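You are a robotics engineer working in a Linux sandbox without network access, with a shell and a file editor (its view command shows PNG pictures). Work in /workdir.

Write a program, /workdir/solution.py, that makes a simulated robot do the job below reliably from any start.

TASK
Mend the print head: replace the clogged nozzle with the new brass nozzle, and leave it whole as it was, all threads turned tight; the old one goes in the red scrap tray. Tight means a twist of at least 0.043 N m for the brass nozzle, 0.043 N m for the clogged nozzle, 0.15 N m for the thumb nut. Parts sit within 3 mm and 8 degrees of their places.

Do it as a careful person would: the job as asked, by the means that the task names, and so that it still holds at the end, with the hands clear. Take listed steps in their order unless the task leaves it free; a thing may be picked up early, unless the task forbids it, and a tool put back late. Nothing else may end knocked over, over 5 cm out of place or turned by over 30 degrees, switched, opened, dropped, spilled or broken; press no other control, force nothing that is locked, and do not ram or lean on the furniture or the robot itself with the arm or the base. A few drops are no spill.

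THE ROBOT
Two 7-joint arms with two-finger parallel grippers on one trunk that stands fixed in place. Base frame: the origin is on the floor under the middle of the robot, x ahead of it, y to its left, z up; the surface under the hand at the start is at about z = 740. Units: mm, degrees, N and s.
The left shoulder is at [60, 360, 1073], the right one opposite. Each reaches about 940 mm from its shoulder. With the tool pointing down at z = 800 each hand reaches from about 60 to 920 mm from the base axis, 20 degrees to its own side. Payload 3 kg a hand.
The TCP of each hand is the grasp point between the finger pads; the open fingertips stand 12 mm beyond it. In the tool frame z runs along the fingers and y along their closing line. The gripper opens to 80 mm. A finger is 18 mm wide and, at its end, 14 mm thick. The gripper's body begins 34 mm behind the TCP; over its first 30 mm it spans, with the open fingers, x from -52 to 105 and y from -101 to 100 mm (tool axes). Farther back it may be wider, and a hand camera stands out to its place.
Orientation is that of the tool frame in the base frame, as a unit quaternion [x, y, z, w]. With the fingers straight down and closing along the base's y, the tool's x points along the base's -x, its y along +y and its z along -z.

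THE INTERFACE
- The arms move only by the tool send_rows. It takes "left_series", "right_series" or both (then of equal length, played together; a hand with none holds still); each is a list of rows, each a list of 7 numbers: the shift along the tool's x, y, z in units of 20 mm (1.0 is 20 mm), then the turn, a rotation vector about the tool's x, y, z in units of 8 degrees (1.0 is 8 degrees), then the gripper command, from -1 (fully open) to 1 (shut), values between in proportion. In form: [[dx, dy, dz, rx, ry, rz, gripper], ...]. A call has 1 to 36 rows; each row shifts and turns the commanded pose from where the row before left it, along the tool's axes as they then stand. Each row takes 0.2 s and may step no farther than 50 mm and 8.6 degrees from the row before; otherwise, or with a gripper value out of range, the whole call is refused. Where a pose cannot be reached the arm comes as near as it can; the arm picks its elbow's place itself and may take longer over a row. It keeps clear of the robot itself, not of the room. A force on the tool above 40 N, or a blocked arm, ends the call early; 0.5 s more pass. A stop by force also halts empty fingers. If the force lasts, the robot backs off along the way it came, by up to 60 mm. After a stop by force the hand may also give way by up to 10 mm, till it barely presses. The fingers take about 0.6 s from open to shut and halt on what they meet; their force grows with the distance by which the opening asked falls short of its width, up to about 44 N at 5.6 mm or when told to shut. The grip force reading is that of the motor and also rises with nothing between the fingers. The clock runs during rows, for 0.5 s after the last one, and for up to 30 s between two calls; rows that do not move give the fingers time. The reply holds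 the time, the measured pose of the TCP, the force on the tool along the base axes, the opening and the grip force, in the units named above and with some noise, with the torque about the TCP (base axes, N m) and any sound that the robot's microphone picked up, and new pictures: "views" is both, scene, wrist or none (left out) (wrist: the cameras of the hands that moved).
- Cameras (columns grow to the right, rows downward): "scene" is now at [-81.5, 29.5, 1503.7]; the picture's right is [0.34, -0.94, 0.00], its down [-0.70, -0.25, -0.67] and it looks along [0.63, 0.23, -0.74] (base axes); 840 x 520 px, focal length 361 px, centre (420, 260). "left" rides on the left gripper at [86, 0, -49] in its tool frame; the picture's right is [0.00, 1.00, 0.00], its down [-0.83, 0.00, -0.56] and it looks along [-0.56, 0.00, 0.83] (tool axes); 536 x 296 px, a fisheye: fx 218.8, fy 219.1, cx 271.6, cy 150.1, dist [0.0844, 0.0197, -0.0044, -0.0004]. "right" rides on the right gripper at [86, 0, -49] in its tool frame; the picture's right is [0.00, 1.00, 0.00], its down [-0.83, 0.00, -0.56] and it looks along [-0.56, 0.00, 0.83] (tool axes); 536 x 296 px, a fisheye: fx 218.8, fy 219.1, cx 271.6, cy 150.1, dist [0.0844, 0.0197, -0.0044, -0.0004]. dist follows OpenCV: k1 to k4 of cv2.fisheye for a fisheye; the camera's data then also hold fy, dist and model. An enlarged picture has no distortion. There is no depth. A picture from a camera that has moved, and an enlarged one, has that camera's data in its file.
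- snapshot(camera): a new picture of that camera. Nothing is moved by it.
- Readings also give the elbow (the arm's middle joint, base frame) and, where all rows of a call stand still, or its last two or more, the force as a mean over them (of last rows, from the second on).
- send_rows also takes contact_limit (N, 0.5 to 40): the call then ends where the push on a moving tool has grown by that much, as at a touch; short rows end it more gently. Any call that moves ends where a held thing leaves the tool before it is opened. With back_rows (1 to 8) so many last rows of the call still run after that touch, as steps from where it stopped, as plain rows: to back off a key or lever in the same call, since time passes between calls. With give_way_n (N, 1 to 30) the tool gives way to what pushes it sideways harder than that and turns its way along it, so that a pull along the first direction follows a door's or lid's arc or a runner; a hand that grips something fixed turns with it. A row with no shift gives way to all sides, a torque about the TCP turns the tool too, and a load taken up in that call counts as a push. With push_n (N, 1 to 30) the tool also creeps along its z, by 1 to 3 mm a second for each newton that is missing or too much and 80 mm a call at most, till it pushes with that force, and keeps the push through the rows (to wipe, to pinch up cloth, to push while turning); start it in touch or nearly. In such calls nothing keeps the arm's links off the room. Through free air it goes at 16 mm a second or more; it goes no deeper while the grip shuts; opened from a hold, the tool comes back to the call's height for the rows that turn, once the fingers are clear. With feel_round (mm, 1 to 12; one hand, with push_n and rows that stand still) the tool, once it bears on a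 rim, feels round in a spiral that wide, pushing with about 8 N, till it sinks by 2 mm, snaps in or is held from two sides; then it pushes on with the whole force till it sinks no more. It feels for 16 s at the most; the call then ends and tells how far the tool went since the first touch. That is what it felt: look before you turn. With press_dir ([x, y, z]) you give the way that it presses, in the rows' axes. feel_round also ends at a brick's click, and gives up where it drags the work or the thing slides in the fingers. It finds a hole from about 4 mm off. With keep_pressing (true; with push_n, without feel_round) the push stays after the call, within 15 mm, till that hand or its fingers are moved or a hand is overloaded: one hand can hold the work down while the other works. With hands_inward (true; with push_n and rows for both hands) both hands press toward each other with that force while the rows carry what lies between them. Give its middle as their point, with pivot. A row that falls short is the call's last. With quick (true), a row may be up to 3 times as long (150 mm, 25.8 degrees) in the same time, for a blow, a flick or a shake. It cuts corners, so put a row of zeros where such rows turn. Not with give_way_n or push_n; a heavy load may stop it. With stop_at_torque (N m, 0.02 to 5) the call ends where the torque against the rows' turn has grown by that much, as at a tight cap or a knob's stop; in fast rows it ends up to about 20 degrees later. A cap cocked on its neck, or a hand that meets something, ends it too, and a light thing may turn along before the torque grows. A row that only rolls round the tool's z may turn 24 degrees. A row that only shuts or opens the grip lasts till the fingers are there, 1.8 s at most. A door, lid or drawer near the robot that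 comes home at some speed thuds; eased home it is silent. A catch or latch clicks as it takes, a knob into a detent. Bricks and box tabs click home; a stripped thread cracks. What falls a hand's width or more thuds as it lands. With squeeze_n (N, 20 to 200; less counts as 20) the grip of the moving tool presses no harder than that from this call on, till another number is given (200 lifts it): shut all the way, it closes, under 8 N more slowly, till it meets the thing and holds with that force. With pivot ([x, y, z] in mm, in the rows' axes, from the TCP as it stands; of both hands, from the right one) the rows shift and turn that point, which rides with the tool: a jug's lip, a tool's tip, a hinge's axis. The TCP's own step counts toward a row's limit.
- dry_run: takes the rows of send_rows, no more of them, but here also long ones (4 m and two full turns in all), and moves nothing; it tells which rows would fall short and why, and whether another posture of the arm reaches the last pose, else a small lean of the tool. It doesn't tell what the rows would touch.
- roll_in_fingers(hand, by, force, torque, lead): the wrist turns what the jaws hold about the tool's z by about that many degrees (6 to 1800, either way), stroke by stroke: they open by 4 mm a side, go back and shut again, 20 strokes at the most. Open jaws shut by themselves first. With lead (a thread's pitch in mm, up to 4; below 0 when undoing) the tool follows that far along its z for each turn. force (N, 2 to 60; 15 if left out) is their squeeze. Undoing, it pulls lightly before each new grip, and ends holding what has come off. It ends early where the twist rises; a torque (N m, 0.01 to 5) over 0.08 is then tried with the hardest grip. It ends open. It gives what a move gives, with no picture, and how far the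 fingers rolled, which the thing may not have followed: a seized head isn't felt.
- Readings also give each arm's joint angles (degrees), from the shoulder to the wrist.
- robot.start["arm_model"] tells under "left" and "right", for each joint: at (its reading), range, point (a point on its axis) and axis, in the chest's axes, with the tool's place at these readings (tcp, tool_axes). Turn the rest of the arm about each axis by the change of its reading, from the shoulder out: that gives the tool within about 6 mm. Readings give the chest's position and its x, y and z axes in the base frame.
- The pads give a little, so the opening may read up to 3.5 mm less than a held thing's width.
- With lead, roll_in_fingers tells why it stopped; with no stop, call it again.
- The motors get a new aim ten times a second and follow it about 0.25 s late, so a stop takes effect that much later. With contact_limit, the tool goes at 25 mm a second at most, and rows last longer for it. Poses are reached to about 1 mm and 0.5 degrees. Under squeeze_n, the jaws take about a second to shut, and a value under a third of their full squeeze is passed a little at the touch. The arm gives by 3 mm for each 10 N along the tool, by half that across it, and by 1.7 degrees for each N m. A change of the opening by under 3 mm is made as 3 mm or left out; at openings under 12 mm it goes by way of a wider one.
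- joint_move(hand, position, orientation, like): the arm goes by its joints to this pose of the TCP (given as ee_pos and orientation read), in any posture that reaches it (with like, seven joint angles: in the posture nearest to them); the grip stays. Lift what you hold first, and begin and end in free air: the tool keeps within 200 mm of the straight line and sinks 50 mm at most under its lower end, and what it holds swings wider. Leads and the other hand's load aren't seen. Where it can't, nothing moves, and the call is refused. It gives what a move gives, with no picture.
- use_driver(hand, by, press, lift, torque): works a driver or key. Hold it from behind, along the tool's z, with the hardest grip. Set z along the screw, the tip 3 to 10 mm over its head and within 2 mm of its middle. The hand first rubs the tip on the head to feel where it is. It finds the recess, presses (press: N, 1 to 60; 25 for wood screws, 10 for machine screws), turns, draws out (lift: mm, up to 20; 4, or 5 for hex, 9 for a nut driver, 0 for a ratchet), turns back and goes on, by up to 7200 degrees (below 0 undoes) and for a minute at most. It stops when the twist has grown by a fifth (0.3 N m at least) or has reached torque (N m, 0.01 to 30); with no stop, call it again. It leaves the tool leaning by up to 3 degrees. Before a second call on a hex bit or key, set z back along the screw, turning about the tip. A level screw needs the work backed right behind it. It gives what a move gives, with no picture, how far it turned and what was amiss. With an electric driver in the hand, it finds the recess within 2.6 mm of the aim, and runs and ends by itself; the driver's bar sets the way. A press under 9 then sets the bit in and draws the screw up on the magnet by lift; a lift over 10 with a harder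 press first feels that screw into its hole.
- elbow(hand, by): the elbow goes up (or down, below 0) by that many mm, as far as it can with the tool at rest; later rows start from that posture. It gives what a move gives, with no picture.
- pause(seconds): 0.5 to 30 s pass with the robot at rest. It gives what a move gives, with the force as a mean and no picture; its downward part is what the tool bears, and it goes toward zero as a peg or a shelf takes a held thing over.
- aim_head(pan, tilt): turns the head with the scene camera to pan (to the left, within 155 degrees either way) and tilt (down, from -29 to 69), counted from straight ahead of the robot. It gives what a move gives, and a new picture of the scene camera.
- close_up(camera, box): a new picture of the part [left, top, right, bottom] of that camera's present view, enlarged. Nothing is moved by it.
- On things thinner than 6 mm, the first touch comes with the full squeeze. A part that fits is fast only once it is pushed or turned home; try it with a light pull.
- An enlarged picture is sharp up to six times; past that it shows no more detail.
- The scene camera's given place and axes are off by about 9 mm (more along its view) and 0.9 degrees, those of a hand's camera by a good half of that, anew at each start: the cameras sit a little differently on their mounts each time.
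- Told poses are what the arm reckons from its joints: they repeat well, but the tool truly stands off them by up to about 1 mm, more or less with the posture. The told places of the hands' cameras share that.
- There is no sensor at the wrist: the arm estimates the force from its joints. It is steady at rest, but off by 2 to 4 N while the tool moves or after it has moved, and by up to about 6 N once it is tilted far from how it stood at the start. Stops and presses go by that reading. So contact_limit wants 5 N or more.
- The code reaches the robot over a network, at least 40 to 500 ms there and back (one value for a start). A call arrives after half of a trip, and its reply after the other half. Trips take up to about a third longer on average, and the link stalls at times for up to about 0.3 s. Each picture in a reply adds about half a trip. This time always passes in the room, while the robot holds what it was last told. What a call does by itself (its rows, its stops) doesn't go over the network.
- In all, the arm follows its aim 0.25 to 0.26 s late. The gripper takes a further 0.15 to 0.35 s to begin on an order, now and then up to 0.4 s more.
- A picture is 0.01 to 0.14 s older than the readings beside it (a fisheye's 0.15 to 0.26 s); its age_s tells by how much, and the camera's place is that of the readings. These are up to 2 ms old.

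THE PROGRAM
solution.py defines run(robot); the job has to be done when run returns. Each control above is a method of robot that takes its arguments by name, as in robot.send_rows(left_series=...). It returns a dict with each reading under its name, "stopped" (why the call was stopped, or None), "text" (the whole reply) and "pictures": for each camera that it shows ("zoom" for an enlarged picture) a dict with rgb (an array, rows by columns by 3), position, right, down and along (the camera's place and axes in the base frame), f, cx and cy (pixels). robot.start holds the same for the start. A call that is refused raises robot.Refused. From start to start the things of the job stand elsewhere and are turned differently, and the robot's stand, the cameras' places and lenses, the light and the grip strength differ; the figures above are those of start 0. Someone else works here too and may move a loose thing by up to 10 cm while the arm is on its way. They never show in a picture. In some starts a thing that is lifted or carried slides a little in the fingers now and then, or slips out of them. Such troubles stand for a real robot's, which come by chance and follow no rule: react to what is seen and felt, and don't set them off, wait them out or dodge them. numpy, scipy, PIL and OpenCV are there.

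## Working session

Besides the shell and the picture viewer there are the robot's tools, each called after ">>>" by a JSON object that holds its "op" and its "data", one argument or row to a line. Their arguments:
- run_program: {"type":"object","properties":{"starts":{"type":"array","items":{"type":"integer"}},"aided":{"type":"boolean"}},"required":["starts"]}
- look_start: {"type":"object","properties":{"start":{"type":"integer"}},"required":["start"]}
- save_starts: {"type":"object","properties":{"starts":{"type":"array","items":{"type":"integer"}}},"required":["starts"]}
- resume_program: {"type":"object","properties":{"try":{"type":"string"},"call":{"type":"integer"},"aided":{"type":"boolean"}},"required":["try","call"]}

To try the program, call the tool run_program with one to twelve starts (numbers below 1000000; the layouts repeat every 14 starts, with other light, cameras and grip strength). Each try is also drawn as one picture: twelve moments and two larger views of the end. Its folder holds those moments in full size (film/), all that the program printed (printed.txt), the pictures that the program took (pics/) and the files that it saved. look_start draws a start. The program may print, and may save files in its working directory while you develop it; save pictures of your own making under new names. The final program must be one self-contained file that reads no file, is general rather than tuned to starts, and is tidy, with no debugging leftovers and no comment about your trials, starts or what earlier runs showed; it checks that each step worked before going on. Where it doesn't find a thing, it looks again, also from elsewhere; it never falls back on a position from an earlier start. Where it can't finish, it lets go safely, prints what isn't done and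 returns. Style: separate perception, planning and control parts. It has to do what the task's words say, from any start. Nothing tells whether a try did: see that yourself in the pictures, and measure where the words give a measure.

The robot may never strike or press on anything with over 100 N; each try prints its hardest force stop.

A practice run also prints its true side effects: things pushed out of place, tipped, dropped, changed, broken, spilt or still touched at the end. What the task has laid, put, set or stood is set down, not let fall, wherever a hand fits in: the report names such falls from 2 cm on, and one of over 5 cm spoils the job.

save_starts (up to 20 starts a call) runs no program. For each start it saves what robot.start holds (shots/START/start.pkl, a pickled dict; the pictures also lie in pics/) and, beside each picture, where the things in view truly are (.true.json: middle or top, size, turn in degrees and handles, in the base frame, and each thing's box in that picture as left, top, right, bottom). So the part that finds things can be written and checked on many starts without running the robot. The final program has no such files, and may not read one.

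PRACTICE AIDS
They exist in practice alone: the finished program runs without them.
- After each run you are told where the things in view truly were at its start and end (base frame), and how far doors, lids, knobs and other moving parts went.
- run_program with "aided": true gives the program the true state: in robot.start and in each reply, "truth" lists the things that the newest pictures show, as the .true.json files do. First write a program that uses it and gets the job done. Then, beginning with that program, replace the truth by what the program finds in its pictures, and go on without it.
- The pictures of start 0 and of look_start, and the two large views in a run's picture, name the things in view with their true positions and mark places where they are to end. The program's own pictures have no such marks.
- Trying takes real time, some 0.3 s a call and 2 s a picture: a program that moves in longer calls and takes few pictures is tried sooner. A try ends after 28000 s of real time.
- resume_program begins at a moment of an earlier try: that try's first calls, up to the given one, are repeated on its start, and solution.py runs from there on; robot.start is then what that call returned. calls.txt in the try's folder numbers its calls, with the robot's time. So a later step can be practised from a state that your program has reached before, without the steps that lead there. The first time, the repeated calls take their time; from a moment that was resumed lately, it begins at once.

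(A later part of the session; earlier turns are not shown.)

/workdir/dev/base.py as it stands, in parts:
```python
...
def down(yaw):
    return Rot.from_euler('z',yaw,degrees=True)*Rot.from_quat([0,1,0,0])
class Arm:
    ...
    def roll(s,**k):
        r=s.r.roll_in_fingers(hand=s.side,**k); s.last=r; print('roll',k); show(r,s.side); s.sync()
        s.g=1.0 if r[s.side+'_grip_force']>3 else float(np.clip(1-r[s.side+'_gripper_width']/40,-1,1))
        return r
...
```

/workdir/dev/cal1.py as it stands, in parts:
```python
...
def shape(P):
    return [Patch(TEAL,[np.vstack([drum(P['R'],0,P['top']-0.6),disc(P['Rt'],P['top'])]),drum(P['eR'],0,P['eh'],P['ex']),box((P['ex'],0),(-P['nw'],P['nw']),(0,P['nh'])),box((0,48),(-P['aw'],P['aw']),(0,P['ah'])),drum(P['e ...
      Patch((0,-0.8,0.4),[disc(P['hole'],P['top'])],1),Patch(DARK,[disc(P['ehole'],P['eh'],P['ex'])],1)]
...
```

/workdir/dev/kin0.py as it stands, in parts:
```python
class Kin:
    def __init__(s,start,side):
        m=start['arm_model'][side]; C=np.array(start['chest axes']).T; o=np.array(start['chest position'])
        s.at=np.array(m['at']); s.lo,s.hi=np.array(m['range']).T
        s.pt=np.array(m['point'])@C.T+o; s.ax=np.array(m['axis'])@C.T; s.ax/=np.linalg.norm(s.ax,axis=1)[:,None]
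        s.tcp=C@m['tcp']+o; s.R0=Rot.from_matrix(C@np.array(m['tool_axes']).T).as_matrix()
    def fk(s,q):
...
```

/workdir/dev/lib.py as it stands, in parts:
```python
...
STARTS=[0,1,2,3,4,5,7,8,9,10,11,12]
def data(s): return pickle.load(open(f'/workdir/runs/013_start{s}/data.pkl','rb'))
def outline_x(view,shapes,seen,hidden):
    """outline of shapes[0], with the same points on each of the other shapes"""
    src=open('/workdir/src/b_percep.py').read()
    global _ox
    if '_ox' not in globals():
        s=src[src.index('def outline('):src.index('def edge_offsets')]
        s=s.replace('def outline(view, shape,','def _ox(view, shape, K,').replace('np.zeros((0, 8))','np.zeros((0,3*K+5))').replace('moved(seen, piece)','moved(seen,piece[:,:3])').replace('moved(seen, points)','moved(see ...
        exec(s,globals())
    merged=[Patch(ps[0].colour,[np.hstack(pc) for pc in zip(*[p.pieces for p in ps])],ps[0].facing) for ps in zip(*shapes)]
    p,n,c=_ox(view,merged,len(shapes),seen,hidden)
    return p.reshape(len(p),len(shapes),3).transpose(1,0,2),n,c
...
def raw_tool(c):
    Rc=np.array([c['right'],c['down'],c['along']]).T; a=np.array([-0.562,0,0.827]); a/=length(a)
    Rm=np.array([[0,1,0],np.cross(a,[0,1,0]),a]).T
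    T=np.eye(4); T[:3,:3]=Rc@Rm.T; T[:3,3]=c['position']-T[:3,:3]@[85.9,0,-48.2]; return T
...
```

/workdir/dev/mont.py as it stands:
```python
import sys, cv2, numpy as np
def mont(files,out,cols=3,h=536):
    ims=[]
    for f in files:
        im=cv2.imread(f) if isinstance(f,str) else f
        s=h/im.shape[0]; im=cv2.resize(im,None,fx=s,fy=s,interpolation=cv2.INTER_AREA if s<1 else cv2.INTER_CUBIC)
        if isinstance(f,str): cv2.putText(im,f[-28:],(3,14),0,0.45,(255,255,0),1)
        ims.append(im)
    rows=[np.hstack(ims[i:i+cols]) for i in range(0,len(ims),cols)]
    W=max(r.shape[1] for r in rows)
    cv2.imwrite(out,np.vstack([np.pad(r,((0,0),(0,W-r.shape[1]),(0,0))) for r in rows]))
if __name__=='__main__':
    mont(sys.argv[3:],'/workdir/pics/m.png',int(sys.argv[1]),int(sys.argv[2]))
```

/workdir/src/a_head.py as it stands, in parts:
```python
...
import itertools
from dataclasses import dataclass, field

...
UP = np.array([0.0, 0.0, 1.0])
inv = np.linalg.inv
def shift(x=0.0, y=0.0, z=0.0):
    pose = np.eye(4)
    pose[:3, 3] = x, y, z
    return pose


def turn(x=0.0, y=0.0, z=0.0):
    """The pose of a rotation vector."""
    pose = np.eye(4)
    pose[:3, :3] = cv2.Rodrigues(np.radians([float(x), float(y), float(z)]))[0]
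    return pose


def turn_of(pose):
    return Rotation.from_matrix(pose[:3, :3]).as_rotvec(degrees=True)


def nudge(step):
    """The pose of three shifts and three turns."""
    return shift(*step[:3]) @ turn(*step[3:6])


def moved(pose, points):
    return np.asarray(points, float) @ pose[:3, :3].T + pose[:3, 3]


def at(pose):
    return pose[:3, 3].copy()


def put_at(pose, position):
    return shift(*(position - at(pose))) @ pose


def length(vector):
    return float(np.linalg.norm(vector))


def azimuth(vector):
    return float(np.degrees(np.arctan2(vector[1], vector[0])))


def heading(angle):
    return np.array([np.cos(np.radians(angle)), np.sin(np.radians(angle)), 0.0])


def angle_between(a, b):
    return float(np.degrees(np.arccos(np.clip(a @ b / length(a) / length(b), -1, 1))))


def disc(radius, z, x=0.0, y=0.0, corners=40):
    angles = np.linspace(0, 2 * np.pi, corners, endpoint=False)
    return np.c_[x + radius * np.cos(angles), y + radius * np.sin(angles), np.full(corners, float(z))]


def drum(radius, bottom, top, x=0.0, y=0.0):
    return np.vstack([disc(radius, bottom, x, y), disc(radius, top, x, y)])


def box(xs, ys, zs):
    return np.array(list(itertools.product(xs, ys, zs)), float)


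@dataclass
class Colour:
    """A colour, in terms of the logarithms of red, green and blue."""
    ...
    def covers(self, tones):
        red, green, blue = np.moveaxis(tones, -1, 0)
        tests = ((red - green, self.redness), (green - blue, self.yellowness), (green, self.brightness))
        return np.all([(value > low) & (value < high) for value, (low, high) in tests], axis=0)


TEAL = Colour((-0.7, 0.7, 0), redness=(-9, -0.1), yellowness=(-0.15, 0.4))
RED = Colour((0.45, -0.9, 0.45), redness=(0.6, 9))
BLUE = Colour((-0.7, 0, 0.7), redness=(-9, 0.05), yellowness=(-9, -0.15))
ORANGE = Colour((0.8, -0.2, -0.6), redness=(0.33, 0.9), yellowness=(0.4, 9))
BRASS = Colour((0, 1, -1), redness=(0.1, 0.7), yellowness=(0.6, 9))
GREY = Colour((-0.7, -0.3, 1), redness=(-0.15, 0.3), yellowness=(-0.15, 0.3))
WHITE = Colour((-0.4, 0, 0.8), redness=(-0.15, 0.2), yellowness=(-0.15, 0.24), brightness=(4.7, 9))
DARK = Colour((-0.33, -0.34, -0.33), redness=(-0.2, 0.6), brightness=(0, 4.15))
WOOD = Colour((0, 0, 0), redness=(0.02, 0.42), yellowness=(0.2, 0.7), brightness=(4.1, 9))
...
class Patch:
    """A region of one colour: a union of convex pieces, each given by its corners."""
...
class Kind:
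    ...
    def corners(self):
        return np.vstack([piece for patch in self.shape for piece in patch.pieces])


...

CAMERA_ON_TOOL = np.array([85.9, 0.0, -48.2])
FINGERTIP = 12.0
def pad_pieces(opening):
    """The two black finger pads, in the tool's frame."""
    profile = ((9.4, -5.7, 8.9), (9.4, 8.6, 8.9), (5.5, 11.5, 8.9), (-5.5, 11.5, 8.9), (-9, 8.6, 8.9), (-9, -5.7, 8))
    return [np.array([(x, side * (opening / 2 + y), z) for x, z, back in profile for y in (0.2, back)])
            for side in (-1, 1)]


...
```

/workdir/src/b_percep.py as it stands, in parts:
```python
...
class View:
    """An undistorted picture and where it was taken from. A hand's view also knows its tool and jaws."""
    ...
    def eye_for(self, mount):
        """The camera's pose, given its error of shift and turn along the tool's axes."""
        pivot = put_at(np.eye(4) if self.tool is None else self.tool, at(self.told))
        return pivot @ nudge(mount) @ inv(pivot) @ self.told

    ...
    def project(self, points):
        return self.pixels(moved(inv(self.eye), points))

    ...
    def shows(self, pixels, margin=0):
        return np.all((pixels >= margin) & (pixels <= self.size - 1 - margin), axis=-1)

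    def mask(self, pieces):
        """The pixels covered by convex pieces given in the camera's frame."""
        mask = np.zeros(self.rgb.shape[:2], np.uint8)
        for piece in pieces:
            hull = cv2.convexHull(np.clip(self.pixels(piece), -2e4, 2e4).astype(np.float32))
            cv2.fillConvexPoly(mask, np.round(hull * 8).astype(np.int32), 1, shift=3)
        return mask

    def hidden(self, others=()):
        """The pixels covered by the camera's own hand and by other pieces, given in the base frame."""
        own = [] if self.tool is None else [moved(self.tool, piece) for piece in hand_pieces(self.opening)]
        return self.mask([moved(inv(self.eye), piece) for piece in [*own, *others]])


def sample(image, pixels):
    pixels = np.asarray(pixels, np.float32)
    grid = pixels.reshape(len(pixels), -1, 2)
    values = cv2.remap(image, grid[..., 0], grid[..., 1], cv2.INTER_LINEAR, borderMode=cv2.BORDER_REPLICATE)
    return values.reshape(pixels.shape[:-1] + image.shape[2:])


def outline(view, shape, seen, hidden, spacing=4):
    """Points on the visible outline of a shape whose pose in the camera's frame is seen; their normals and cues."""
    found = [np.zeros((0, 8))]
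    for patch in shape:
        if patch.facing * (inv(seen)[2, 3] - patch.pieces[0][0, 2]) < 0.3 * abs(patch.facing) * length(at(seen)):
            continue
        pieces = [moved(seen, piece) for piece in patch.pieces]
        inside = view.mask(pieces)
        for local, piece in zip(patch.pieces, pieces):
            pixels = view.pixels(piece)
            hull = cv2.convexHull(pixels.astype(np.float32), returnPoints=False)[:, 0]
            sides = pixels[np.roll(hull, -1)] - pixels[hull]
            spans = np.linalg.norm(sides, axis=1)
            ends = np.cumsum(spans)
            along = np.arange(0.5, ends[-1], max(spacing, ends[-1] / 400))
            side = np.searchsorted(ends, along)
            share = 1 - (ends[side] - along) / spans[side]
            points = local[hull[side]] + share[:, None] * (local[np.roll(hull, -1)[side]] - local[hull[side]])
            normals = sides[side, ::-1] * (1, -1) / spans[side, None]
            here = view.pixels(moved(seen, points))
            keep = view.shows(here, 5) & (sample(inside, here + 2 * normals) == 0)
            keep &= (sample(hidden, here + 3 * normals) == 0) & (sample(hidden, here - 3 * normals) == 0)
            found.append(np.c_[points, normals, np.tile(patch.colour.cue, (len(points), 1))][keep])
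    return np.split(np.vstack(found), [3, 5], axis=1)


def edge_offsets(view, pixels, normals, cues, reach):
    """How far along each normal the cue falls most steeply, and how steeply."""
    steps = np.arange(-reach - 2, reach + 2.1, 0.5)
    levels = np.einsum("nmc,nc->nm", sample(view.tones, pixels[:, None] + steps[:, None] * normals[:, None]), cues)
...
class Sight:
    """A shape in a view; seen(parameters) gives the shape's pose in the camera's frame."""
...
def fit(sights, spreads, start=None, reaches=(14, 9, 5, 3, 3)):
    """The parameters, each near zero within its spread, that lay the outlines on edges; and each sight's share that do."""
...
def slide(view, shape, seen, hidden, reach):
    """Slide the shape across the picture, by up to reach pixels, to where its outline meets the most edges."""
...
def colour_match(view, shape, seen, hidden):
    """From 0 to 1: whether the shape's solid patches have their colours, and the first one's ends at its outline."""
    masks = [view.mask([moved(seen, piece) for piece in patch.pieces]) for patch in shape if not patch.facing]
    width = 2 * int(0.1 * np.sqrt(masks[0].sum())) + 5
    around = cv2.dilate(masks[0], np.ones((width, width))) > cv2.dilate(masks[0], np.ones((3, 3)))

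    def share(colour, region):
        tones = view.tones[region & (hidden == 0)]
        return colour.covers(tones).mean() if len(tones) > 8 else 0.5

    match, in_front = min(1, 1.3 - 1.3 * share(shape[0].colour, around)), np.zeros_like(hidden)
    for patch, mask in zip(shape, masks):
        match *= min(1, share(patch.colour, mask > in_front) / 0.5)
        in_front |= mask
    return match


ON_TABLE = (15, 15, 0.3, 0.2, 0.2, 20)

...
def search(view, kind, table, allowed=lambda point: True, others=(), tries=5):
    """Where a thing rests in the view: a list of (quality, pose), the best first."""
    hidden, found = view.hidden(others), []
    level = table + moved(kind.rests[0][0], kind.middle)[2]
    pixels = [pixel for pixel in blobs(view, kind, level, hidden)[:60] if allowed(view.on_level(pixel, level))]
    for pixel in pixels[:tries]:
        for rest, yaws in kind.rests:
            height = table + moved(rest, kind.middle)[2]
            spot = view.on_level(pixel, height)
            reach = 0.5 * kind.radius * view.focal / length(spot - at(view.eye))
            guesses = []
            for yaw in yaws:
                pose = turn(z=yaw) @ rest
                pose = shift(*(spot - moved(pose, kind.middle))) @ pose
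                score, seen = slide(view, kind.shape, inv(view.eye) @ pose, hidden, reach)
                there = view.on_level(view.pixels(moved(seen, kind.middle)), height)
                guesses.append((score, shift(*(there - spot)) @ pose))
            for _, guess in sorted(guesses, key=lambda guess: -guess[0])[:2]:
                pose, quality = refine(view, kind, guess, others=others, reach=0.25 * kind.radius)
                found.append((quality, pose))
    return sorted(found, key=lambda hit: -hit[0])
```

```bash
cd /workdir; python3 - <<'E'
p='src/a_head.py'; s=open(p).read()
i=s.index('@dataclass\nclass Kind'); j=s.index('CAMERA_ON_TOOL =')
s=s[:i]+'''@dataclass(eq=False)
class Kind:
    """A thing's look, and how it rests on the table. Its z axis points up when it is in use."""
    name: str
    shape: list                 # patches, those in front first; the first one's colour is what catches the eye
    middle: tuple               # the middle of that colour, and where the jaws take the thing
    radius: float               # about the radius of that colour, and half of what the jaws take
    rests: list                 # (pose at the table's origin, the yaws that look different)
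    solids: list = None         # boxes (pose, xs, ys, zs) to keep clear of; the bounding box if left out
    seat: np.ndarray = None     # its pose on the print head
    grip: float = 0.0           # the TCP's height in its frame, for a grip from above
    squeeze: float = 200.0      # N
    entry: float = 0.0          # how far above its seat it is clear of what it sits on
    thread: float = 0.0         # how far above its seat the thread starts
    torque: float = 0.0         # N m, to tighten it with
    corners: np.ndarray = field(init=False)

    def __post_init__(self):
        self.corners = np.vstack([piece for patch in self.shape for piece in patch.pieces])
        if self.solids is None:
            self.solids = [(np.eye(4), *np.c_[self.corners.min(axis=0), self.corners.max(axis=0)])]


ANY_YAW, ONE_YAW = range(0, 360, 15), (0,)
PITCH = 0.8


def lying(radius, middle):
    """A round part on its side, its top toward x."""
    return shift(z=radius) @ turn(y=90) @ shift(z=-middle)


def overturned(height):
    return shift(z=height) @ turn(x=180)


def upright_boxes(*spans):
    return [(np.eye(4), *span) for span in spans]


def nozzle_kind(name, colour):
    head = [drum(6.4, 20.1, 28.9), np.vstack([drum(3.05, 28.9, 32.7), disc(0.7, 37)])]
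    return Kind(name, [Patch(colour, head), Patch(GREY, [drum(2.0, 0, 20.1)])], (0, 0, 24.5), 6.5,
                [(lying(6.5, 24.5), ANY_YAW)], seat=shift(z=80), grip=35, entry=20, thread=4, torque=0.07)


NEW_NOZZLE, OLD_NOZZLE = nozzle_kind("brass nozzle", BRASS), nozzle_kind("clogged nozzle", DARK)
NUT = Kind("thumb nut",
           [Patch(RED, [drum(11.5, 6.4, 17.1), drum(8, 0, 6.4),
                        *(drum(4.27, 6.4, 17.1, *8.36 * heading(a)[:2])[::2] for a in range(0, 360, 45))]),
            Patch(Colour((-0.5, 1, -0.5)), [disc(4.7, 17.1)], 1), Patch(DARK, [disc(2.75, 17.1)], 1),
            Patch(DARK, [disc(2.75, 0)], -1)],
           (0, 0, 11.7), 12.7, [(np.eye(4), (0, 15, 30)), (overturned(17.1), (0, 15, 30)), (lying(12, 11.7), ANY_YAW)],
           seat=shift(48, 0, 103.9), grip=20.5, entry=10.5, thread=5, torque=0.22)
SOCK = Kind("silicone sock",
            [Patch(BLUE, [drum(10.9, 0, 24)]), Patch(DARK, [disc(4.2, 24)], 1), Patch(DARK, [disc(7.5, 0)], -1)],
            (0, 0, 12), 11, [(np.eye(4), ONE_YAW), (overturned(24), ONE_YAW), (lying(11, 12), ANY_YAW)],
            seat=shift(z=88), grip=22, squeeze=20, entry=29)
DUCT = Kind("fan duct",
            [Patch(TEAL, [np.vstack([drum(24.75, 0, 15.9), disc(24.25, 16.5)]),
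                          drum(9.5, 0, 14.25, x=-42), box((-42, 0), (-8.2, 8.2), (0, 13.4)),
                          drum(9.9, 0, 5.7, x=48), box((0, 48), (-7.5, 7.5), (0, 5.7))]),
             Patch(Colour((0, -0.8, 0.4)), [disc(7.8, 16.5)], 1), Patch(DARK, [disc(3.2, 14.25, x=-42)], 1)],
            (0, 0, 8), 25, [(np.eye(4), ANY_YAW), (overturned(16.5), ANY_YAW)],
            upright_boxes(((-24, 24), (-24, 24), (0, 16.5)), ((-52, 0), (-10, 10), (0, 14.3)), ((0, 58), (-10, 10), (0, 6))),
            seat=shift(z=98), grip=15.5, entry=19)
TRAY_FLOOR = 4.0
TRAY = Kind("red scrap tray",
            [Patch(RED, [np.vstack([disc(5, z, a * x, b * y, 16) for a in (-1, 1) for b in (-1, 1)
                                    for x, y, z in ((50.4, 35.5, 0), (54.6, 39.6, 23))])])],
            (0, 0, 12), 48, [(np.eye(4), range(0, 180, 10))],
            upright_boxes(*(((-60, 60), ys, (0, 23)) for ys in ((-45, -39), (39, 45))),
                          *((xs, (-45, 45), (0, 23)) for xs in ((-60, -54), (54, 60)))))
HOLDER = Kind("holder", [Patch(GREY, [drum(14, 0, 24), box((-29, 29), (-7.5, 7.5), (0, 4))])],
              (0, 0, 12), 15, [(np.eye(4), range(0, 180, 15))],
              upright_boxes(((-14, 14), (-14, 14), (0, 25)), ((-29, 29), (-8, 8), (0, 8))))
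LEAFLET = Kind("leaflet", [Patch(WHITE, [np.array([(x, y, z) for x, z in ((0, 0), (96, 265)) for y in (-210, 210)], float)])],
               (40, 0, 110), 140, [(np.eye(4), range(-88, 89, 8))], [(turn(y=20), (-4, 150), (-215, 215), (0, 286))])

# The print head's frame lies on the table under the nozzle; x runs toward the stud and y toward the fan.
HEAD = Kind("print head",
            [Patch(TEAL, [moved(DUCT.seat, piece) for piece in DUCT.shape[0].pieces]),
             Patch(RED, [drum(12, 110, 121, x=48)]),
             Patch(ORANGE, [box((-65.5, 65.5), (-33, 33), (0, 4)), box((-80, 80), (-7, 7), (0, 4))])],
            (0, 0, 108), 24, [(np.eye(4), ANY_YAW)],
            upright_boxes(((-66, 66), (-33, 33), (0, 4)), ((-80, 80), (-7, 7), (0, 8)), ((-52, 52), (-29, 29), (0, 17)),
                          ((-57, 57), (-21, 21), (0, 48)), ((-16, 16), (-24, 26), (46, 78)),
                          ((-12, 12), (-12, 12), (48, 89)), ((-7, 7), (-7, 7), (88, 100)),
                          ((-61, -21), (-8, 8), (48, 98)), ((-45, -39), (-3, 3), (98, 106)),
                          ((40, 56), (-8, 8), (48, 98)), ((45, 51), (-3, 3), (98, 114))))

'''+s[j:]
open(p,'w').write(s)

p='src/b_percep.py'; s=open(p).read()
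i=s.index('def outline('); j=s.index('def edge_offsets')
s=s[:i]+'''def outline(view, shape, seen, hidden, spacing=4):
    """Points on the visible outline of a shape whose pose in the camera's frame is seen; their normals and cues."""
    found, in_front = [np.zeros((0, 8))], np.zeros_like(hidden)
    for patch in shape:
        if patch.facing * (inv(seen)[2, 3] - patch.pieces[0][0, 2]) < 0.3 * abs(patch.facing) * length(at(seen)):
            continue
        pieces = [moved(seen, piece) for piece in patch.pieces]
        inside = view.mask(pieces)
        if not patch.facing:
            inside = in_front = inside | in_front
        for local, piece in zip(patch.pieces, pieces):
            pixels = view.pixels(piece)
            hull = cv2.convexHull(pixels.astype(np.float32), returnPoints=False)[:, 0]
            sides = pixels[np.roll(hull, -1)] - pixels[hull]
            spans = np.linalg.norm(sides, axis=1) + 1e-6
            ends = np.cumsum(spans)
            along = np.arange(0, ends[-1], max(spacing, ends[-1] / 400))
            side = np.searchsorted(ends, along)
            share = 1 - (ends[side] - along) / spans[side]
            points = local[hull[side]] + share[:, None] * (local[np.roll(hull, -1)[side]] - local[hull[side]])
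            normals = sides[side, ::-1] * (1, -1) / spans[side, None]
            here = view.pixels(moved(seen, points))
            keep = view.shows(here, 5) & (sample(inside, here + 2 * normals) == 0)
            keep &= (sample(hidden, here + 3 * normals) == 0) & (sample(hidden, here - 3 * normals) == 0)
            found.append(np.c_[points, normals, np.tile(patch.colour.cue, (len(points), 1))][keep])
    return np.split(np.vstack(found), [3, 5], axis=1)


'''+s[j:]
s=s.replace('''    match, in_front = min(1, 1.3 - 1.3 * share(shape[0].colour, around)), np.zeros_like(hidden)
''','''    corners = view.pixels(moved(seen, np.vstack(shape[0].pieces)))
    in_sight = view.shows(corners).mean() * np.sum(masks[0] > hidden) / max(masks[0].sum(), 1)
    match = min(1, in_sight / 0.3) * min(1, 1.3 - 1.3 * share(shape[0].colour, around))
    in_front = np.zeros_like(hidden)
''')
s=s.replace('''            for yaw in yaws:
                pose = turn(z=yaw) @ rest
''','''            for yaw in yaws:
                pose = turn(z=azimuth(spot - at(view.eye)) + yaw) @ rest
''')
s+='''

def calibrate_on_pads(view):
    """The error of a hand camera's mount, from where it sees the finger pads; and how well they fit."""
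    sight = pad_sight(view)
    middle = moved(inv(view.told), at(view.tool))
    results = []
    for depth in (-10, -5, 0, 5, 10):
        seen = shift(*middle * depth / length(middle)) @ inv(view.told) @ view.tool
        seen = slide(view, sight.shape, seen, sight.hidden, 0.15 * view.focal)[1]
        start = np.r_[at(inv(seen)) - CAMERA_ON_TOOL, 0, 0, 0]
        mount, shares = fit([sight], MOUNT_SPREAD, start)
        results.append((shares[0], mount))
    return max(results, key=lambda result: result[0])[::-1]


def pad_sight(view):
    return Sight(view, [Patch(DARK, pad_pieces(view.opening))], lambda values: inv(view.eye_for(values[:6])) @ view.tool,
                 np.zeros(view.rgb.shape[:2], np.uint8))


def calibrate_on_head(pad_view, views, mount, head):
    """The mount's error, the print head's pose and the nut's yaw on it, from views all round; and the worst fit."""
    def sights(values):
        result = [pad_sight(pad_view)]
        nut = [moved(head @ nudge(values[6:12]) @ NUT.seat, drum(13.5, 0, 17.5))]
        for view in views:
            def seen(values, view=view):
                return inv(view.eye_for(values[:6])) @ head @ nudge(values[6:12])

            view.eye = view.eye_for(values[:6])
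            result += [Sight(view, DUCT.shape, lambda v, seen=seen: seen(v) @ DUCT.seat, view.hidden(nut)),
                       Sight(view, NUT.shape, lambda v, seen=seen: seen(v) @ NUT.seat @ turn(z=v[12]), view.hidden())]
        return result

    spreads = (*MOUNT_SPREAD, 10, 10, 10, 0, 0, 5, 30)
    values = np.r_[mount, np.zeros(7)]
    values = fit(sights(values), spreads, values, reaches=(30, 20, 12, 8))[0]
    values, shares = max((fit(sights(values), spreads, np.r_[values[:12], yaw], reaches=(6, 4, 3, 3)) for yaw in (-15, 0, 15)),
                         key=lambda result: result[1].sum())
    return values[:6], head @ nudge(values[6:12]), values[12], np.median(shares[1::2])


def wood_mask(view):
    """Where the view shows bare table."""
    wood = (WOOD.covers(view.tones) & (view.hidden() == 0)).astype(np.uint8)
    return cv2.morphologyEx(wood, cv2.MORPH_CLOSE, np.ones((5, 5)))
'''
s=s.replace('ON_TABLE = (','MOUNT_SPREAD = (5, 5, 5, 0.35, 0.35, 0.35)\nON_TABLE = (')
open(p,'w').write(s)
E
cat > src/c_plan.py <<'E'


# ======================================================================================================================
# PLANNING: what the arms can reach, what they must keep clear of, and which poses to choose
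# ======================================================================================================================

HOVER = 32.0


def pointing(position, camera_side, lean=0.0):
    """A tool pose: fingers down and the camera toward an azimuth, then the fingers swung that way by lean."""
    return shift(*position) @ turn(z=camera_side) @ turn(x=180) @ turn(y=lean)


def between(first, last, share):
    position = (1 - share) * at(first) + share * at(last)
    return put_at(first @ turn(*share * turn_of(inv(first) @ last)), position)


class Chain:
    """The kinematics of one arm. Joint angles come in rows of seven."""
    SEEDS = np.array([(20, 35, 0, 95, j5, 55, j7) for j5 in (0, -100, 100) for j7 in (-150, -45, 60)], float)

    def __init__(self, start, side):
        model, chest, tool = start["arm_model"][side], np.eye(4), np.eye(4)
        chest[:3] = np.c_[np.transpose(start["chest axes"]), start["chest position"]]
        tool[:3] = np.c_[Rotation.from_matrix(np.transpose(model["tool_axes"])).as_matrix(), model["tcp"]]
        self.zero, (self.low, self.high) = np.array(model["at"]), np.transpose(model["range"])
        self.points, self.axes = moved(chest, model["point"]), np.array(model["axis"]) @ chest[:3, :3].T
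        self.tool, self.shoulder = chest @ tool, self.points[0]

    def forward(self, joints):
        """The tool's poses, and a point and the direction of each joint's axis."""
        poses, points, axes = np.tile(np.eye(4), (len(joints), 1, 1)), [], []
        for point, axis, angles in zip(self.points, self.axes, (joints - self.zero).T):
            points.append(poses[:, :3] @ np.r_[point, 1])
            axes.append(poses[:, :3, :3] @ axis)
            step = np.tile(np.eye(4), (len(joints), 1, 1))
            step[:, :3, :3] = Rotation.from_rotvec(angles[:, None] * axis, degrees=True).as_matrix()
            step[:, :3, 3] = point - step[:, :3, :3] @ point
            poses = poses @ step
        return poses @ self.tool, np.stack(points, axis=1), np.stack(axes, axis=1)

    def solve(self, goals, joints, steps=36):
        """Joint angles for each goal from the given ones, with the elbow up; and which goals they reach."""
        goals, joints = np.array(goals), np.array(joints, float)
        for step in range(steps):
            poses, points, axes = self.forward(joints)
            twist = Rotation.from_matrix(goals[:, :3, :3] @ poses[:, :3, :3].transpose(0, 2, 1)).as_rotvec()
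            errors = np.c_[goals[:, :3, 3] - poses[:, :3, 3], 200 * twist]
            slopes = np.concatenate([np.cross(axes, poses[:, None, :3, 3] - points), 200 * axes], axis=2)
            back = slopes @ inv(slopes.transpose(0, 2, 1) @ slopes + 100 * np.eye(6))
            pull = -joints * (0.05, 0, 0.3, 0, 0.03, 0, 0) * (step < steps - 8)
            pull -= np.einsum("nij,nkj,nk->ni", back, slopes, pull)
            change = np.degrees(np.einsum("nij,nj->ni", back, errors)) + pull
            change *= np.minimum(1, 20 / np.abs(change).max(axis=1, keepdims=True).clip(1e-9))
            joints = np.clip(joints + change, self.low + 8, self.high - 8)
        return joints, (np.linalg.norm(errors, axis=1) < 1) & (joints[:, 3] > 42)

    def strain(self, joints):
        """How near to its limits, to full stretch and to a straight wrist each posture is."""
        limits = ((2 * joints - self.low - self.high) / (self.high - self.low)) ** 8
        stretch, straight = np.maximum(65 - joints[:, 3], 0) / 15, np.maximum(30 - joints[:, 5], 0) / 12
        return limits.sum(axis=1) + (joints[:, 2] / 40) ** 2 + stretch ** 2 + straight ** 2 + (joints[:, 4] / 160) ** 2

    def postures(self, goals, present):
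        """The best joint angles for each goal, and their cost, which is infinite where none reach it."""
        seeds = np.vstack([present, self.SEEDS])
        joints, reached = self.solve(np.repeat(goals, len(seeds), axis=0), np.tile(seeds, (len(goals), 1)))
        costs = np.where(reached, self.strain(joints) + np.abs(joints - present).max(axis=1) / 200, np.inf)
        best = np.arange(len(goals)) * len(seeds) + costs.reshape(len(goals), -1).argmin(axis=1)
        return joints[best], costs[best]

    def links(self, joints):
        """Balls (x, y, z, radius) round the wrist and the forearm in each posture."""
        points = self.forward(joints)[1]
        forearm = [points[:, 4] + share * (points[:, 3] - points[:, 4]) for share in (0, 0.25, 0.5, 0.75, 1)]
        return np.pad(np.stack(forearm, axis=1), ((0, 0), (0, 0), (0, 1)), constant_values=80)


def balls_on(xs, ys, zs, spacing, radius):
    """Balls (x, y, z, radius) on the faces of a box."""
    spans = [np.linspace(*span, 2 + int(abs(span[1] - span[0]) / spacing)) for span in (xs, ys, zs)]
    points = box(*spans)
    points = points[np.any((points == points.min(axis=0)) | (points == points.max(axis=0)), axis=1)]
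    return np.c_[points, np.full(len(points), radius)]


HAND_BALLS = np.vstack([balls_on((-22, 22), (-101, 101), (-34, -50), 9, 6), balls_on((-32, 32), (-101, 101), (-50, -105), 12, 6),
                        balls_on((-53, -28), (-18, 18), (-50, -88), 9, 6), balls_on((28, 108), (-15, 15), (-46, -80), 10, 6),
                        [(x, y, z, 58) for z in (-130, -170, -210, -250) for x, y in ((0, 0), (25, 25), (25, -25))]])


def tool_balls(opening):
    """Balls on the hand, in the tool's frame; their radii are the margins to keep."""
    levels = (((0, 14), (-6, FINGERTIP)), ((7, 20), (-18, -6)), ((12, 28), (-34, -18)))
    return np.vstack([HAND_BALLS, *(balls_on((-9, 9), side * (opening / 2 + np.array(ys)), zs, 7, 2)
                                    for side in (-1, 1) for ys, zs in levels)])


def carried(pose, balls):
    return np.c_[moved(pose, balls[:, :3]), balls[:, 3]]


class Room:
    """What is known of the table and the things on it."""

    def __init__(self, table):
        self.table = table
        self.places = {}            # the pose of each thing that is not in a hand and not lost
        self.overview = self.wood = None

    def seat(self, kind):
        return self.places[HEAD] @ kind.seat

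    def is_on_head(self, kind):
        return kind in self.places and length(moved(inv(self.seat(kind)), moved(self.places[kind], kind.middle))[:2]) < 10 \
            and self.places[kind][2, 3] > self.table + 60

    def floor_at(self, point):
        """The height of what a thing rests on at a point: the table, or the tray's floor."""
        return self.table + TRAY_FLOOR * self.is_in_tray(point)

    def is_in_tray(self, point):
        return TRAY in self.places and bool(np.all(np.abs(moved(inv(self.places[TRAY]), point)[:2]) < (56, 41)))

    def solids(self, without=()):
        return [(pose @ frame, np.array(spans, float)) for kind, pose in self.places.items() if kind not in without
                for frame, *spans in kind.solids]

    def pieces(self, without=()):
        return [moved(pose, box(*spans)) for pose, spans in self.solids(without)]

    def clearance(self, balls, without=()):
        """The least gap between balls and things; below zero where they overlap, or where one sinks into the table."""
        gap = np.inf if np.min(balls[:, 2] - balls[:, 3]) > self.table - 3 else -1.0
        for pose, spans in self.solids(without):
            outside = np.abs(moved(inv(pose), balls[:, :3]) - spans.mean(axis=1)) - np.ptp(spans, axis=1) / 2
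            gap = min(gap, np.min(np.linalg.norm(np.maximum(outside, 0), axis=1) - balls[:, 3]))
        return gap

    def is_bare(self, points):
        pixels = self.overview.project(points)
        return np.mean(self.overview.shows(pixels) & (sample(self.wood, pixels) > 0)) > 0.97

    def free_spots(self, radius, without=()):
        """(cost, point) for places on the table with room for a thing, cheap ones near the front of the print head."""
        spots = []
        for x, y in itertools.product(range(-340, 341, 20), range(-160, 221, 20)):
            point = moved(self.places[HEAD], (x, y, 0))
            if self.is_in_tray(point) or not self.is_bare(point + np.vstack([disc(radius + 28, 0), disc(radius / 2, 0)])):
                continue
            gap = self.clearance(np.array([(*point + 8 * UP, 0)]), without) - radius
            if gap > 30:
                spots.append((np.hypot(x, y - 60) / 100 + max(0, 60 - gap) / 20 + (y < 0), point))
        return sorted(spots, key=lambda spot: spot[0])


@dataclass
class Option:
    """A tool pose to go down to from straight above."""
    cost: float
    pose: np.ndarray
    opening: float
    rise: float = HOVER
    joints: np.ndarray = None
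    target: np.ndarray = None       # where the held thing is to be

    @property
    def hover(self):
        return shift(z=self.rise) @ self.pose


def choose(room, chain, present, options, without=(), batch=24):
    """The cheapest option that the arm reaches with the hand clear of things all the way down, or None."""
    def clear_ones():
        for option in sorted(options, key=lambda option: option.cost):
            balls = tool_balls(option.opening)
            if length(moved(option.pose, (0, 0, -207)) - chain.shoulder) < 830 and all(
                    room.clearance(carried(shift(z=rise) @ option.pose, balls), without) > 0
                    for rise in (0, option.rise, option.rise / 2)):
                yield option

    candidates = clear_ones()
    for _ in range(8):
        group = list(itertools.islice(candidates, batch))
        if not group:
            break
        joints, costs = chain.postures([option.pose for option in group], present)
        upper, reached = chain.solve([option.hover for option in group], joints, steps=10)
        clear = [room.clearance(links) > 0 for links in chain.links(joints)]
        costs = np.where(reached & clear, costs + [option.cost for option in group], np.inf)
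        best = costs.argmin()
        if np.isfinite(costs[best]):
            return replace(group[best], cost=costs[best], joints=upper[best])
    return None


def route(room, chain, start, present, goal, joints, balls):
    """Tool poses that lead from start to goal clear of things: up, across by the joints, and down. Or None."""
    def gap(pose):
        return room.clearance(carried(pose, balls))

    allowed = min(0, gap(start), gap(goal)) - 0.5
    for height, back in ((-np.inf, 0), *itertools.product((170, 215, 300), (0,)), (215, 120), (320, 150)):
        ends = [put_at(pose, np.r_[at(pose)[:2] - back * heading(azimuth(at(pose) - chain.shoulder))[:2],
                                   max(pose[2, 3], room.table + height)]) for pose in (start, goal)]
        (first, last), reached = chain.solve(ends, [present, joints], steps=8)
        if not reached.all() and height > 0:
            continue
        shares = np.linspace(0, 1, 2 + int(max(np.abs(last - first).max() / 5, length(at(ends[1]) - at(ends[0])) / 22)))
        postures = first + shares[:, None] * (last - first)
        poses = chain.forward(postures)[0]
        across = [pose @ between(inv(poses[0]) @ ends[0], inv(poses[-1]) @ ends[1], share) for pose, share in zip(poses, shares)]
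        climbs = [shift(z=end[2, 3] - pose[2, 3]) @ pose for pose, end in zip((start, goal), ends)]
        legs = [between(a, b, share) for a, b in ((start, climbs[0]), (climbs[0], ends[0]), (ends[1], climbs[1]), (climbs[1], goal))
                for share in np.linspace(0, 1, 2 + int(length(at(a) - at(b)) / 15))]
        lowest = min(start[2, 3], goal[2, 3], room.table + 70) - 3
        if (all(gap(pose) > allowed for pose in legs) and all(gap(pose) > allowed + 4 * (2 < k < len(across) - 3) and pose[2, 3] > lowest
                                                            for k, pose in enumerate(across))
                and all(room.clearance(links) > -10 for links in chain.links(postures))):
            return [climbs[0], *across, climbs[1], goal]
    return None


def stands(pose):
    return angle_between(pose[:3, 2], UP) < 25


def lies(pose):
    return abs(angle_between(pose[:3, 2], UP) - 90) < 35


def above_floor(room, pose):
    """The tool pose, raised if its fingertips would touch what is under them."""
    lowest = moved(pose, box((-9, 9), (0,), (FINGERTIP,)))[:, 2].min()
    return shift(z=max(0.0, room.floor_at(at(pose)) + 0.4 - lowest)) @ pose


def top_grips(room, kind, pose, leans=(0,)):
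    """Grips on a thing that stands, across its axis; on the duct, across its length too."""
    sides = azimuth(pose[:3, 0]) + np.array((0, 180) if kind is DUCT else range(0, 360, 45 if kind is NUT else 15))
    pad = moved(pose, (0, 0, kind.grip - 7)) if stands(pose) else moved(pose, kind.middle)
    return [Option(abs(lean) / 10, above_floor(room, pointing(pad, side, lean) @ shift(z=-7)), 2 * kind.radius + 14)
            for side in sides for lean in leans]


def side_grips(room, kind, pose, skews, leans):
    """Grips on a thing that lies. With no skew, the jaws close across it and the camera is on the side of its top."""
    options, size = [], np.ptp(kind.corners[:, 2])
    for skew, lean in itertools.product(skews, leans):
        slant = abs((skew + 90) % 180 - 90)
        lengthwise = slant > 60
        pad = moved(pose, (0, 0, size / 2) if lengthwise else kind.middle)
        width = 2 * kind.radius + (size - 2 * kind.radius) * min(1.0, slant / 60)
        cost = abs(lean + 10) / 15 + (2 + (90 - slant) / 10 if lengthwise else slant / 10)
        grip = above_floor(room, pointing(pad, azimuth(pose[:3, 2]) + skew, lean) @ shift(z=-4))
        options += [Option(cost + extra, grip, width + play) for play, extra in ((14, 0), (7, 1))]
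    return options


def any_grips(room, kind, pose):
    leans = (0, 10, -10, 20, -20, 30, 40)
    return side_grips(room, kind, pose, range(0, 360, 10), leans) if lies(pose) else top_grips(room, kind, pose, leans)


def mounting_grips(room, kind, pose):
    """Grips from which the thing can go straight onto its seat."""
    if lies(pose):
        return side_grips(room, kind, pose, (0,), (-10, -5, 0, -17, -24)) if kind is not DUCT else []
    return top_grips(room, kind, pose) if stands(pose) else []


def seatings(room, kind, held):
    """Tool poses that bring a held thing to its seat, or to the start of its thread."""
    seat = room.seat(kind) @ shift(z=kind.thread)
    return [Option(0, seat @ turn(z=spin) @ inv(held), 2 * kind.radius + 10, kind.entry - kind.thread + 12,
                   target=seat @ turn(z=spin)) for spin in ((0,) if kind is DUCT else range(0, 360, 10))]


def resting(room, kind, pose, spot):
    """The pose moved so that the thing's middle is over the spot and its lowest point on what is under it."""
    pose = shift(*spot - moved(pose, kind.middle)) @ pose
    return shift(z=room.floor_at(spot) - moved(pose, kind.corners)[:, 2].min()) @ pose


def placings(room, kind, held, attitudes, spots, opening):
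    """Tool poses that set a held thing down at one of the (cost, spot)s, in one of the (cost, attitude)s at any yaw."""
    options = []
    for (cost, spot), (extra, attitude), yaw in itertools.product(spots, attitudes, range(0, 360, 30)):
        target = resting(room, kind, turn(z=yaw) @ attitude, spot)
        options.append(Option(cost + extra, target @ inv(held), opening, target=target))
    return options


def lookouts(room, point, camera_side, height):
    """Tool poses from which the hand's camera sees a point of the table, from about the given side."""
    toward = heading(azimuth(at(room.places[HEAD]) - point)) * 0
    return [Option(abs(swing) / 20 + back / 50 + lift / 40 + abs(lean) / 20,
                   pointing(point + (height + lift) * UP + 50 * heading(camera_side + swing) + toward
                            - back * heading(azimuth(point)), camera_side + swing, lean), 80, 0)
            for swing in (0, 20, -20) for back in (0, 60, 120, 200) for lift in (0, 90) for lean in (0,)]
E
sed -i 's/from dataclasses import dataclass, field/from dataclasses import dataclass, field, replace/' src/a_head.py
cat > dev/plan_test.py <<'E'
exec(open('/workdir/dev/lib.py').read())
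import time
P,M=pickle.load(open('/workdir/dev/M2.pkl','rb'))
TIP={0:38,1:78,2:-160,3:95,4:40,5:97,7:-84,8:-131,9:47,10:135,11:105,12:88}
def mkroom(s):
    d=data(s); room=Room(740); H=shift(d['H'][0],d['H'][1],740)@turn(z=d['face']+90); room.places[HEAD]=H
    v=View(d['over'],raw_tool(d['over']),80,M[s][:6]); room.overview=v; room.wood=wood_mask(v)
    for k in (LEAFLET,TRAY,HOLDER):
        room.places[k]=search(v,k,740,lambda p: length(p-at(H))<500,room.pieces() if k is not LEAFLET else ())[0][1]
    N=d['truth']['brass nozzle']['centre']; room.places[NEW_NOZZLE]=shift(N[0],N[1],740)@turn(z=TIP[s])@lying(6.5,18.5)
    st=pickle.load(open(f'/workdir/shots/{s}/start.pkl','rb'))
    return room,{x:Chain(st,x) for x in ('left','right')}
def desc(o):
    if o is None: return 'NONE'
    z=o.pose[:3,2]; x=o.pose[:3,0]; y=o.pose[:3,1]; side=azimuth(y)+90
    return f"c{o.cost:.1f} {at(o.pose).round(0)} side {(side+180)%360-180:.0f} lean {np.degrees(np.arctan2(z@heading(side),-z[2])):.0f} w{o.opening:.0f} q{o.joints.round(0).astype(int)}"
if __name__=='__main__':
  for s in STARTS:
    t=time.time(); room,ch=mkroom(s); q0=np.array([3,-54,3,159,3,75,4.]); print('== start',s,'leaflet',at(room.places[LEAFLET]).round(0),azimuth(room.places[LEAFLET][:3,0]).__round__(),'holder',moved(inv(room.places[HEAD]),at(room.places[HOLDER])).round(0),'spots',len(room.free_spots(13)),len(room.free_spots(55)))
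    for side,c in ch.items():
        o=choose(room,c,q0,top_grips(room,NUT,room.seat(NUT))); o2=choose(room,c,q0,top_grips(room,OLD_NOZZLE,room.seat(OLD_NOZZLE)))
        N=room.places[NEW_NOZZLE]; g=choose(room,c,q0,mounting_grips(room,NEW_NOZZLE,N),[NEW_NOZZLE]); a=choose(room,c,q0,any_grips(room,NEW_NOZZLE,N),[NEW_NOZZLE]) if g is None else None
        held=inv(pointing((0,0,13.8),0,-10))@lying(6.5,24.5); ins=choose(room,c,q0,seatings(room,NEW_NOZZLE,held))
        held=inv(pointing((0,0,35),0)); spots=[(np.hypot(x,y)/25,moved(room.places[TRAY],(x,y,0))) for x in (-24,0,24) for y in (-12,0,12)]
        tr=choose(room,c,q0,placings(room,OLD_NOZZLE,held,[(abs(45-l)/20,pointing((0,0,0),0,l)@held) for l in (45,30,15,0,-15,-30)],spots,20))
        print(f'  {side[0]} nut',o and round(o.cost,1),'noz',o2 and round(o2.cost,1),'| pick',desc(g) if g else 'ANY '+desc(a),'\n        ins',desc(ins),'| tray',desc(tr))
E
time python3 dev/plan_test.py
```

```text
== start 0 leaflet [782. 109. 740.] 1 holder [-172.   -2.   -0.] spots 142 21
  l nut 0.4 noz 0.5 | pick ANY c1.3 [579. 120. 754.] side -142 lean -10 w27 q[ 21  31   3 123 -28  23  87] 
        ins NONE | tray c0.6 [669. 296. 770.] side -90 lean 45 w20 q[ -6  40   2 106  57  55  43]
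  r nut None noz 0.6 | pick ANY c0.7 [579. 120. 754.] side -142 lean -10 w27 q[ 37  47   6  96 -10  28  12] 
        ins NONE | tray c4.5 [653. 279. 770.] side 30 lean 45 w20 q[  46   73   -1   55  -50   13 -119]
== start 1 leaflet [945.  84. 740.] 5 holder [-167.   -1.   -0.] spots 244 74
  l nut 0.5 noz 0.5 | pick ANY c1.8 [581. -28. 754.] side 78 lean 10 w27 q[ 37  43   2  99 -15  44 -53] 
        ins NONE | tray c0.7 [744. 209. 770.] side -90 lean 45 w20 q[ 1 50  4 88 55 55 55]
  r nut 0.6 noz 0.5 | pick ANY c1.3 [581. -28. 754.] side -102 lean -10 w27 q[ 29  36   3 116  15  22 -60] 
        ins NONE | tray c4.2 [737. 187. 775.] side 30 lean 30 w20 q[  39   73    0   51   -9   27 -163]
== start 2 leaflet [852. 138. 740.] -3 holder [-168.   -3.   -0.] spots 233 67
  l nut 0.4 noz 0.5 | pick ANY c3.1 [766.  26. 752.] side -170 lean 0 w31 q[25 67  0 55  0 58 35] 
        ins NONE | tray c0.5 [594. 240. 770.] side -150 lean 45 w20 q[ 3 45  1 94 23 81 23]
  r nut None noz 0.6 | pick ANY c8.8 [766.  26. 754.] side -30 lean 10 w47 q[  30   70    0   50  -11   56 -114] 
        ins NONE | tray c0.8 [580. 237. 770.] side 0 lean 45 w20 q[ 54  58  -2  76 -68  36 -73]
== start 3 leaflet [946.  82. 740.] 7 holder [-173.    2.    0.] spots 244 59
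  l nut 0.5 noz 0.5 | pick ANY c3.5 [ 692. -147.  755.] side -175 lean -20 w51 q[ 42  65  -3  63 -19  40  59] 
        ins NONE | tray c0.7 [752. 154. 770.] side -90 lean 45 w20 q[ 5 52  5 85 56 52 59]
  r nut 1.0 noz 0.5 | pick c2.5 [ 692. -141.  753.] side 95 lean -5 w20 q[ 21  45  -2  96  -6  40 109] 
        ins NONE | tray c1.9 [722. 139. 770.] side 0 lean 45 w20 q[ 39  63  -2  68 -67  27 -85]
== start 4 leaflet [982.  31. 740.] -4 holder [-172.   -1.   -0.] spots 288 116
  l nut 0.5 noz 0.5 | pick ANY NONE 
        ins NONE | tray NONE
  r nut None noz 1.0 | pick ANY c0.6 [ 802. -150.  754.] side -140 lean -10 w27 q[ 15  58   1  74   6  39 -29] 
        ins NONE | tray c1.3 [845. -55. 770.] side 60 lean 45 w20 q[15 67  7 62 57 28 90]
== start 5 leaflet [932. -54. 740.] 16 holder [-171.   -2.   -0.] spots 177 40
  l nut 0.5 noz 0.9 | pick c1.2 [658. 115. 755.] side 97 lean -17 w27 q[ 17  40   4 108  29  27 -88] 
        ins NONE | tray c0.7 [765. 272. 770.] side 90 lean 45 w20 q[ 18  59  -2  69 -43  73 -52]
  r nut None noz None | pick ANY c2.3 [658. 114. 752.] side -73 lean -0 w31 q[ 37  61   3  65  -3  54 -67] 
        ins NONE | tray NONE
== start 7 leaflet [808. -25. 740.] 1 holder [-172.   -2.   -0.] spots 155 8
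  l nut 0.5 noz 0.5 | pick ANY c4.7 [ 652. -239.  755.] side 106 lean -20 w31 q[ 41  73   5  49   8  42 -37] 
        ins NONE | tray c0.6 [703. 251. 770.] side 90 lean 45 w20 q[ 21  50  -2  87 -44  69 -44]
  r nut 0.5 noz 0.5 | pick c0.6 [ 653. -241.  754.] side -84 lean -10 w27 q[   9   36    1  114   18   31 -101] 
        ins NONE | tray c4.0 [684. 234. 770.] side 0 lean 45 w20 q[ 50  73  -6  50 -51  36 -94]
== start 8 leaflet [891. 132. 740.] -9 holder [-173.   -1.   -0.] spots 244 73
  l nut 0.5 noz 0.5 | pick c0.9 [593. -78. 754.] side -131 lean -10 w27 q[ 41  47   0  92 -15  42 101] 
        ins NONE | tray c0.7 [720. 171. 770.] side -120 lean 45 w20 q[ 4 58  3 72 39 76 47]
  r nut 0.6 noz 0.5 | pick c1.2 [593. -78. 752.] side -131 lean 0 w27 q[ 28  36   0 114   0  30 -21] 
        ins NONE | tray c3.9 [683. 166. 770.] side -30 lean 45 w20 q[ 49  72  -3  49 -49  60 -75]
== start 9 leaflet [951.  67. 740.] -4 holder [-167.   -2.   -0.] spots 254 67
  l nut 0.5 noz 0.5 | pick ANY NONE 
        ins NONE | tray c0.6 [696. 268. 770.] side 90 lean 45 w20 q[ 20  48  -2  91 -45  67 -44]
  r nut None noz 1.0 | pick ANY NONE 
        ins NONE | tray c5.5 [680. 247. 770.] side 30 lean 45 w20 q[  43   72   -1   57  -49   10 -122]
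== start 10 leaflet [964.  16. 740.] 15 holder [-167.    1.   -0.] spots 229 75
  l nut 0.5 noz 0.6 | pick ANY c2.7 [708.  26. 754.] side -135 lean -10 w51 q[ 30  53  -1  82 -13  43  83] 
        ins NONE | tray c0.6 [703. 286. 770.] side 90 lean 45 w20 q[ 18  48  -2  90 -46  66 -45]
  r nut None noz None | pick ANY c2.6 [708.  26. 754.] side -135 lean -10 w51 q[ 30  54   1  81   3  35 -17] 
        ins NONE | tray NONE
== start 11 leaflet [640. 657. 740.] 56 holder [-167.   -1.   -0.] spots 266 83
  l nut 0.4 noz 0.4 | pick ANY c2.5 [525. 315. 755.] side 105 lean 20 w27 q[  9  23   0 135 -33  35 -37] 
        ins NONE | tray c0.6 [713. 358. 770.] side 90 lean 45 w20 q[ 12  47  -2  93 -50  62 -47]
  r nut None noz None | pick ANY c2.4 [525. 315. 755.] side -75 lean -20 w27 q[ 50  69   6  54  15  46 -63] 
        ins NONE | tray NONE
== start 12 leaflet [969.  51. 740.] -6 holder [-172.   -4.   -0.] spots 237 78
  l nut 0.5 noz 1.0 | pick ANY c6.4 [819.  33. 755.] side -82 lean 40 w31 q[15 71  6 54 44 46 85] 
        ins NONE | tray c0.6 [695. 148. 770.] side -120 lean 45 w20 q[ 6 53  3 80 41 72 46]
  r nut 0.5 noz 0.5 | pick ANY NONE 
        ins NONE | tray c0.9 [684. 142. 770.] side 0 lean 45 w20 q[ 41  58  -1  77 -73  28 -77]
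real	0m35.983s
user	0m33.751s
sys	0m0.258s
```

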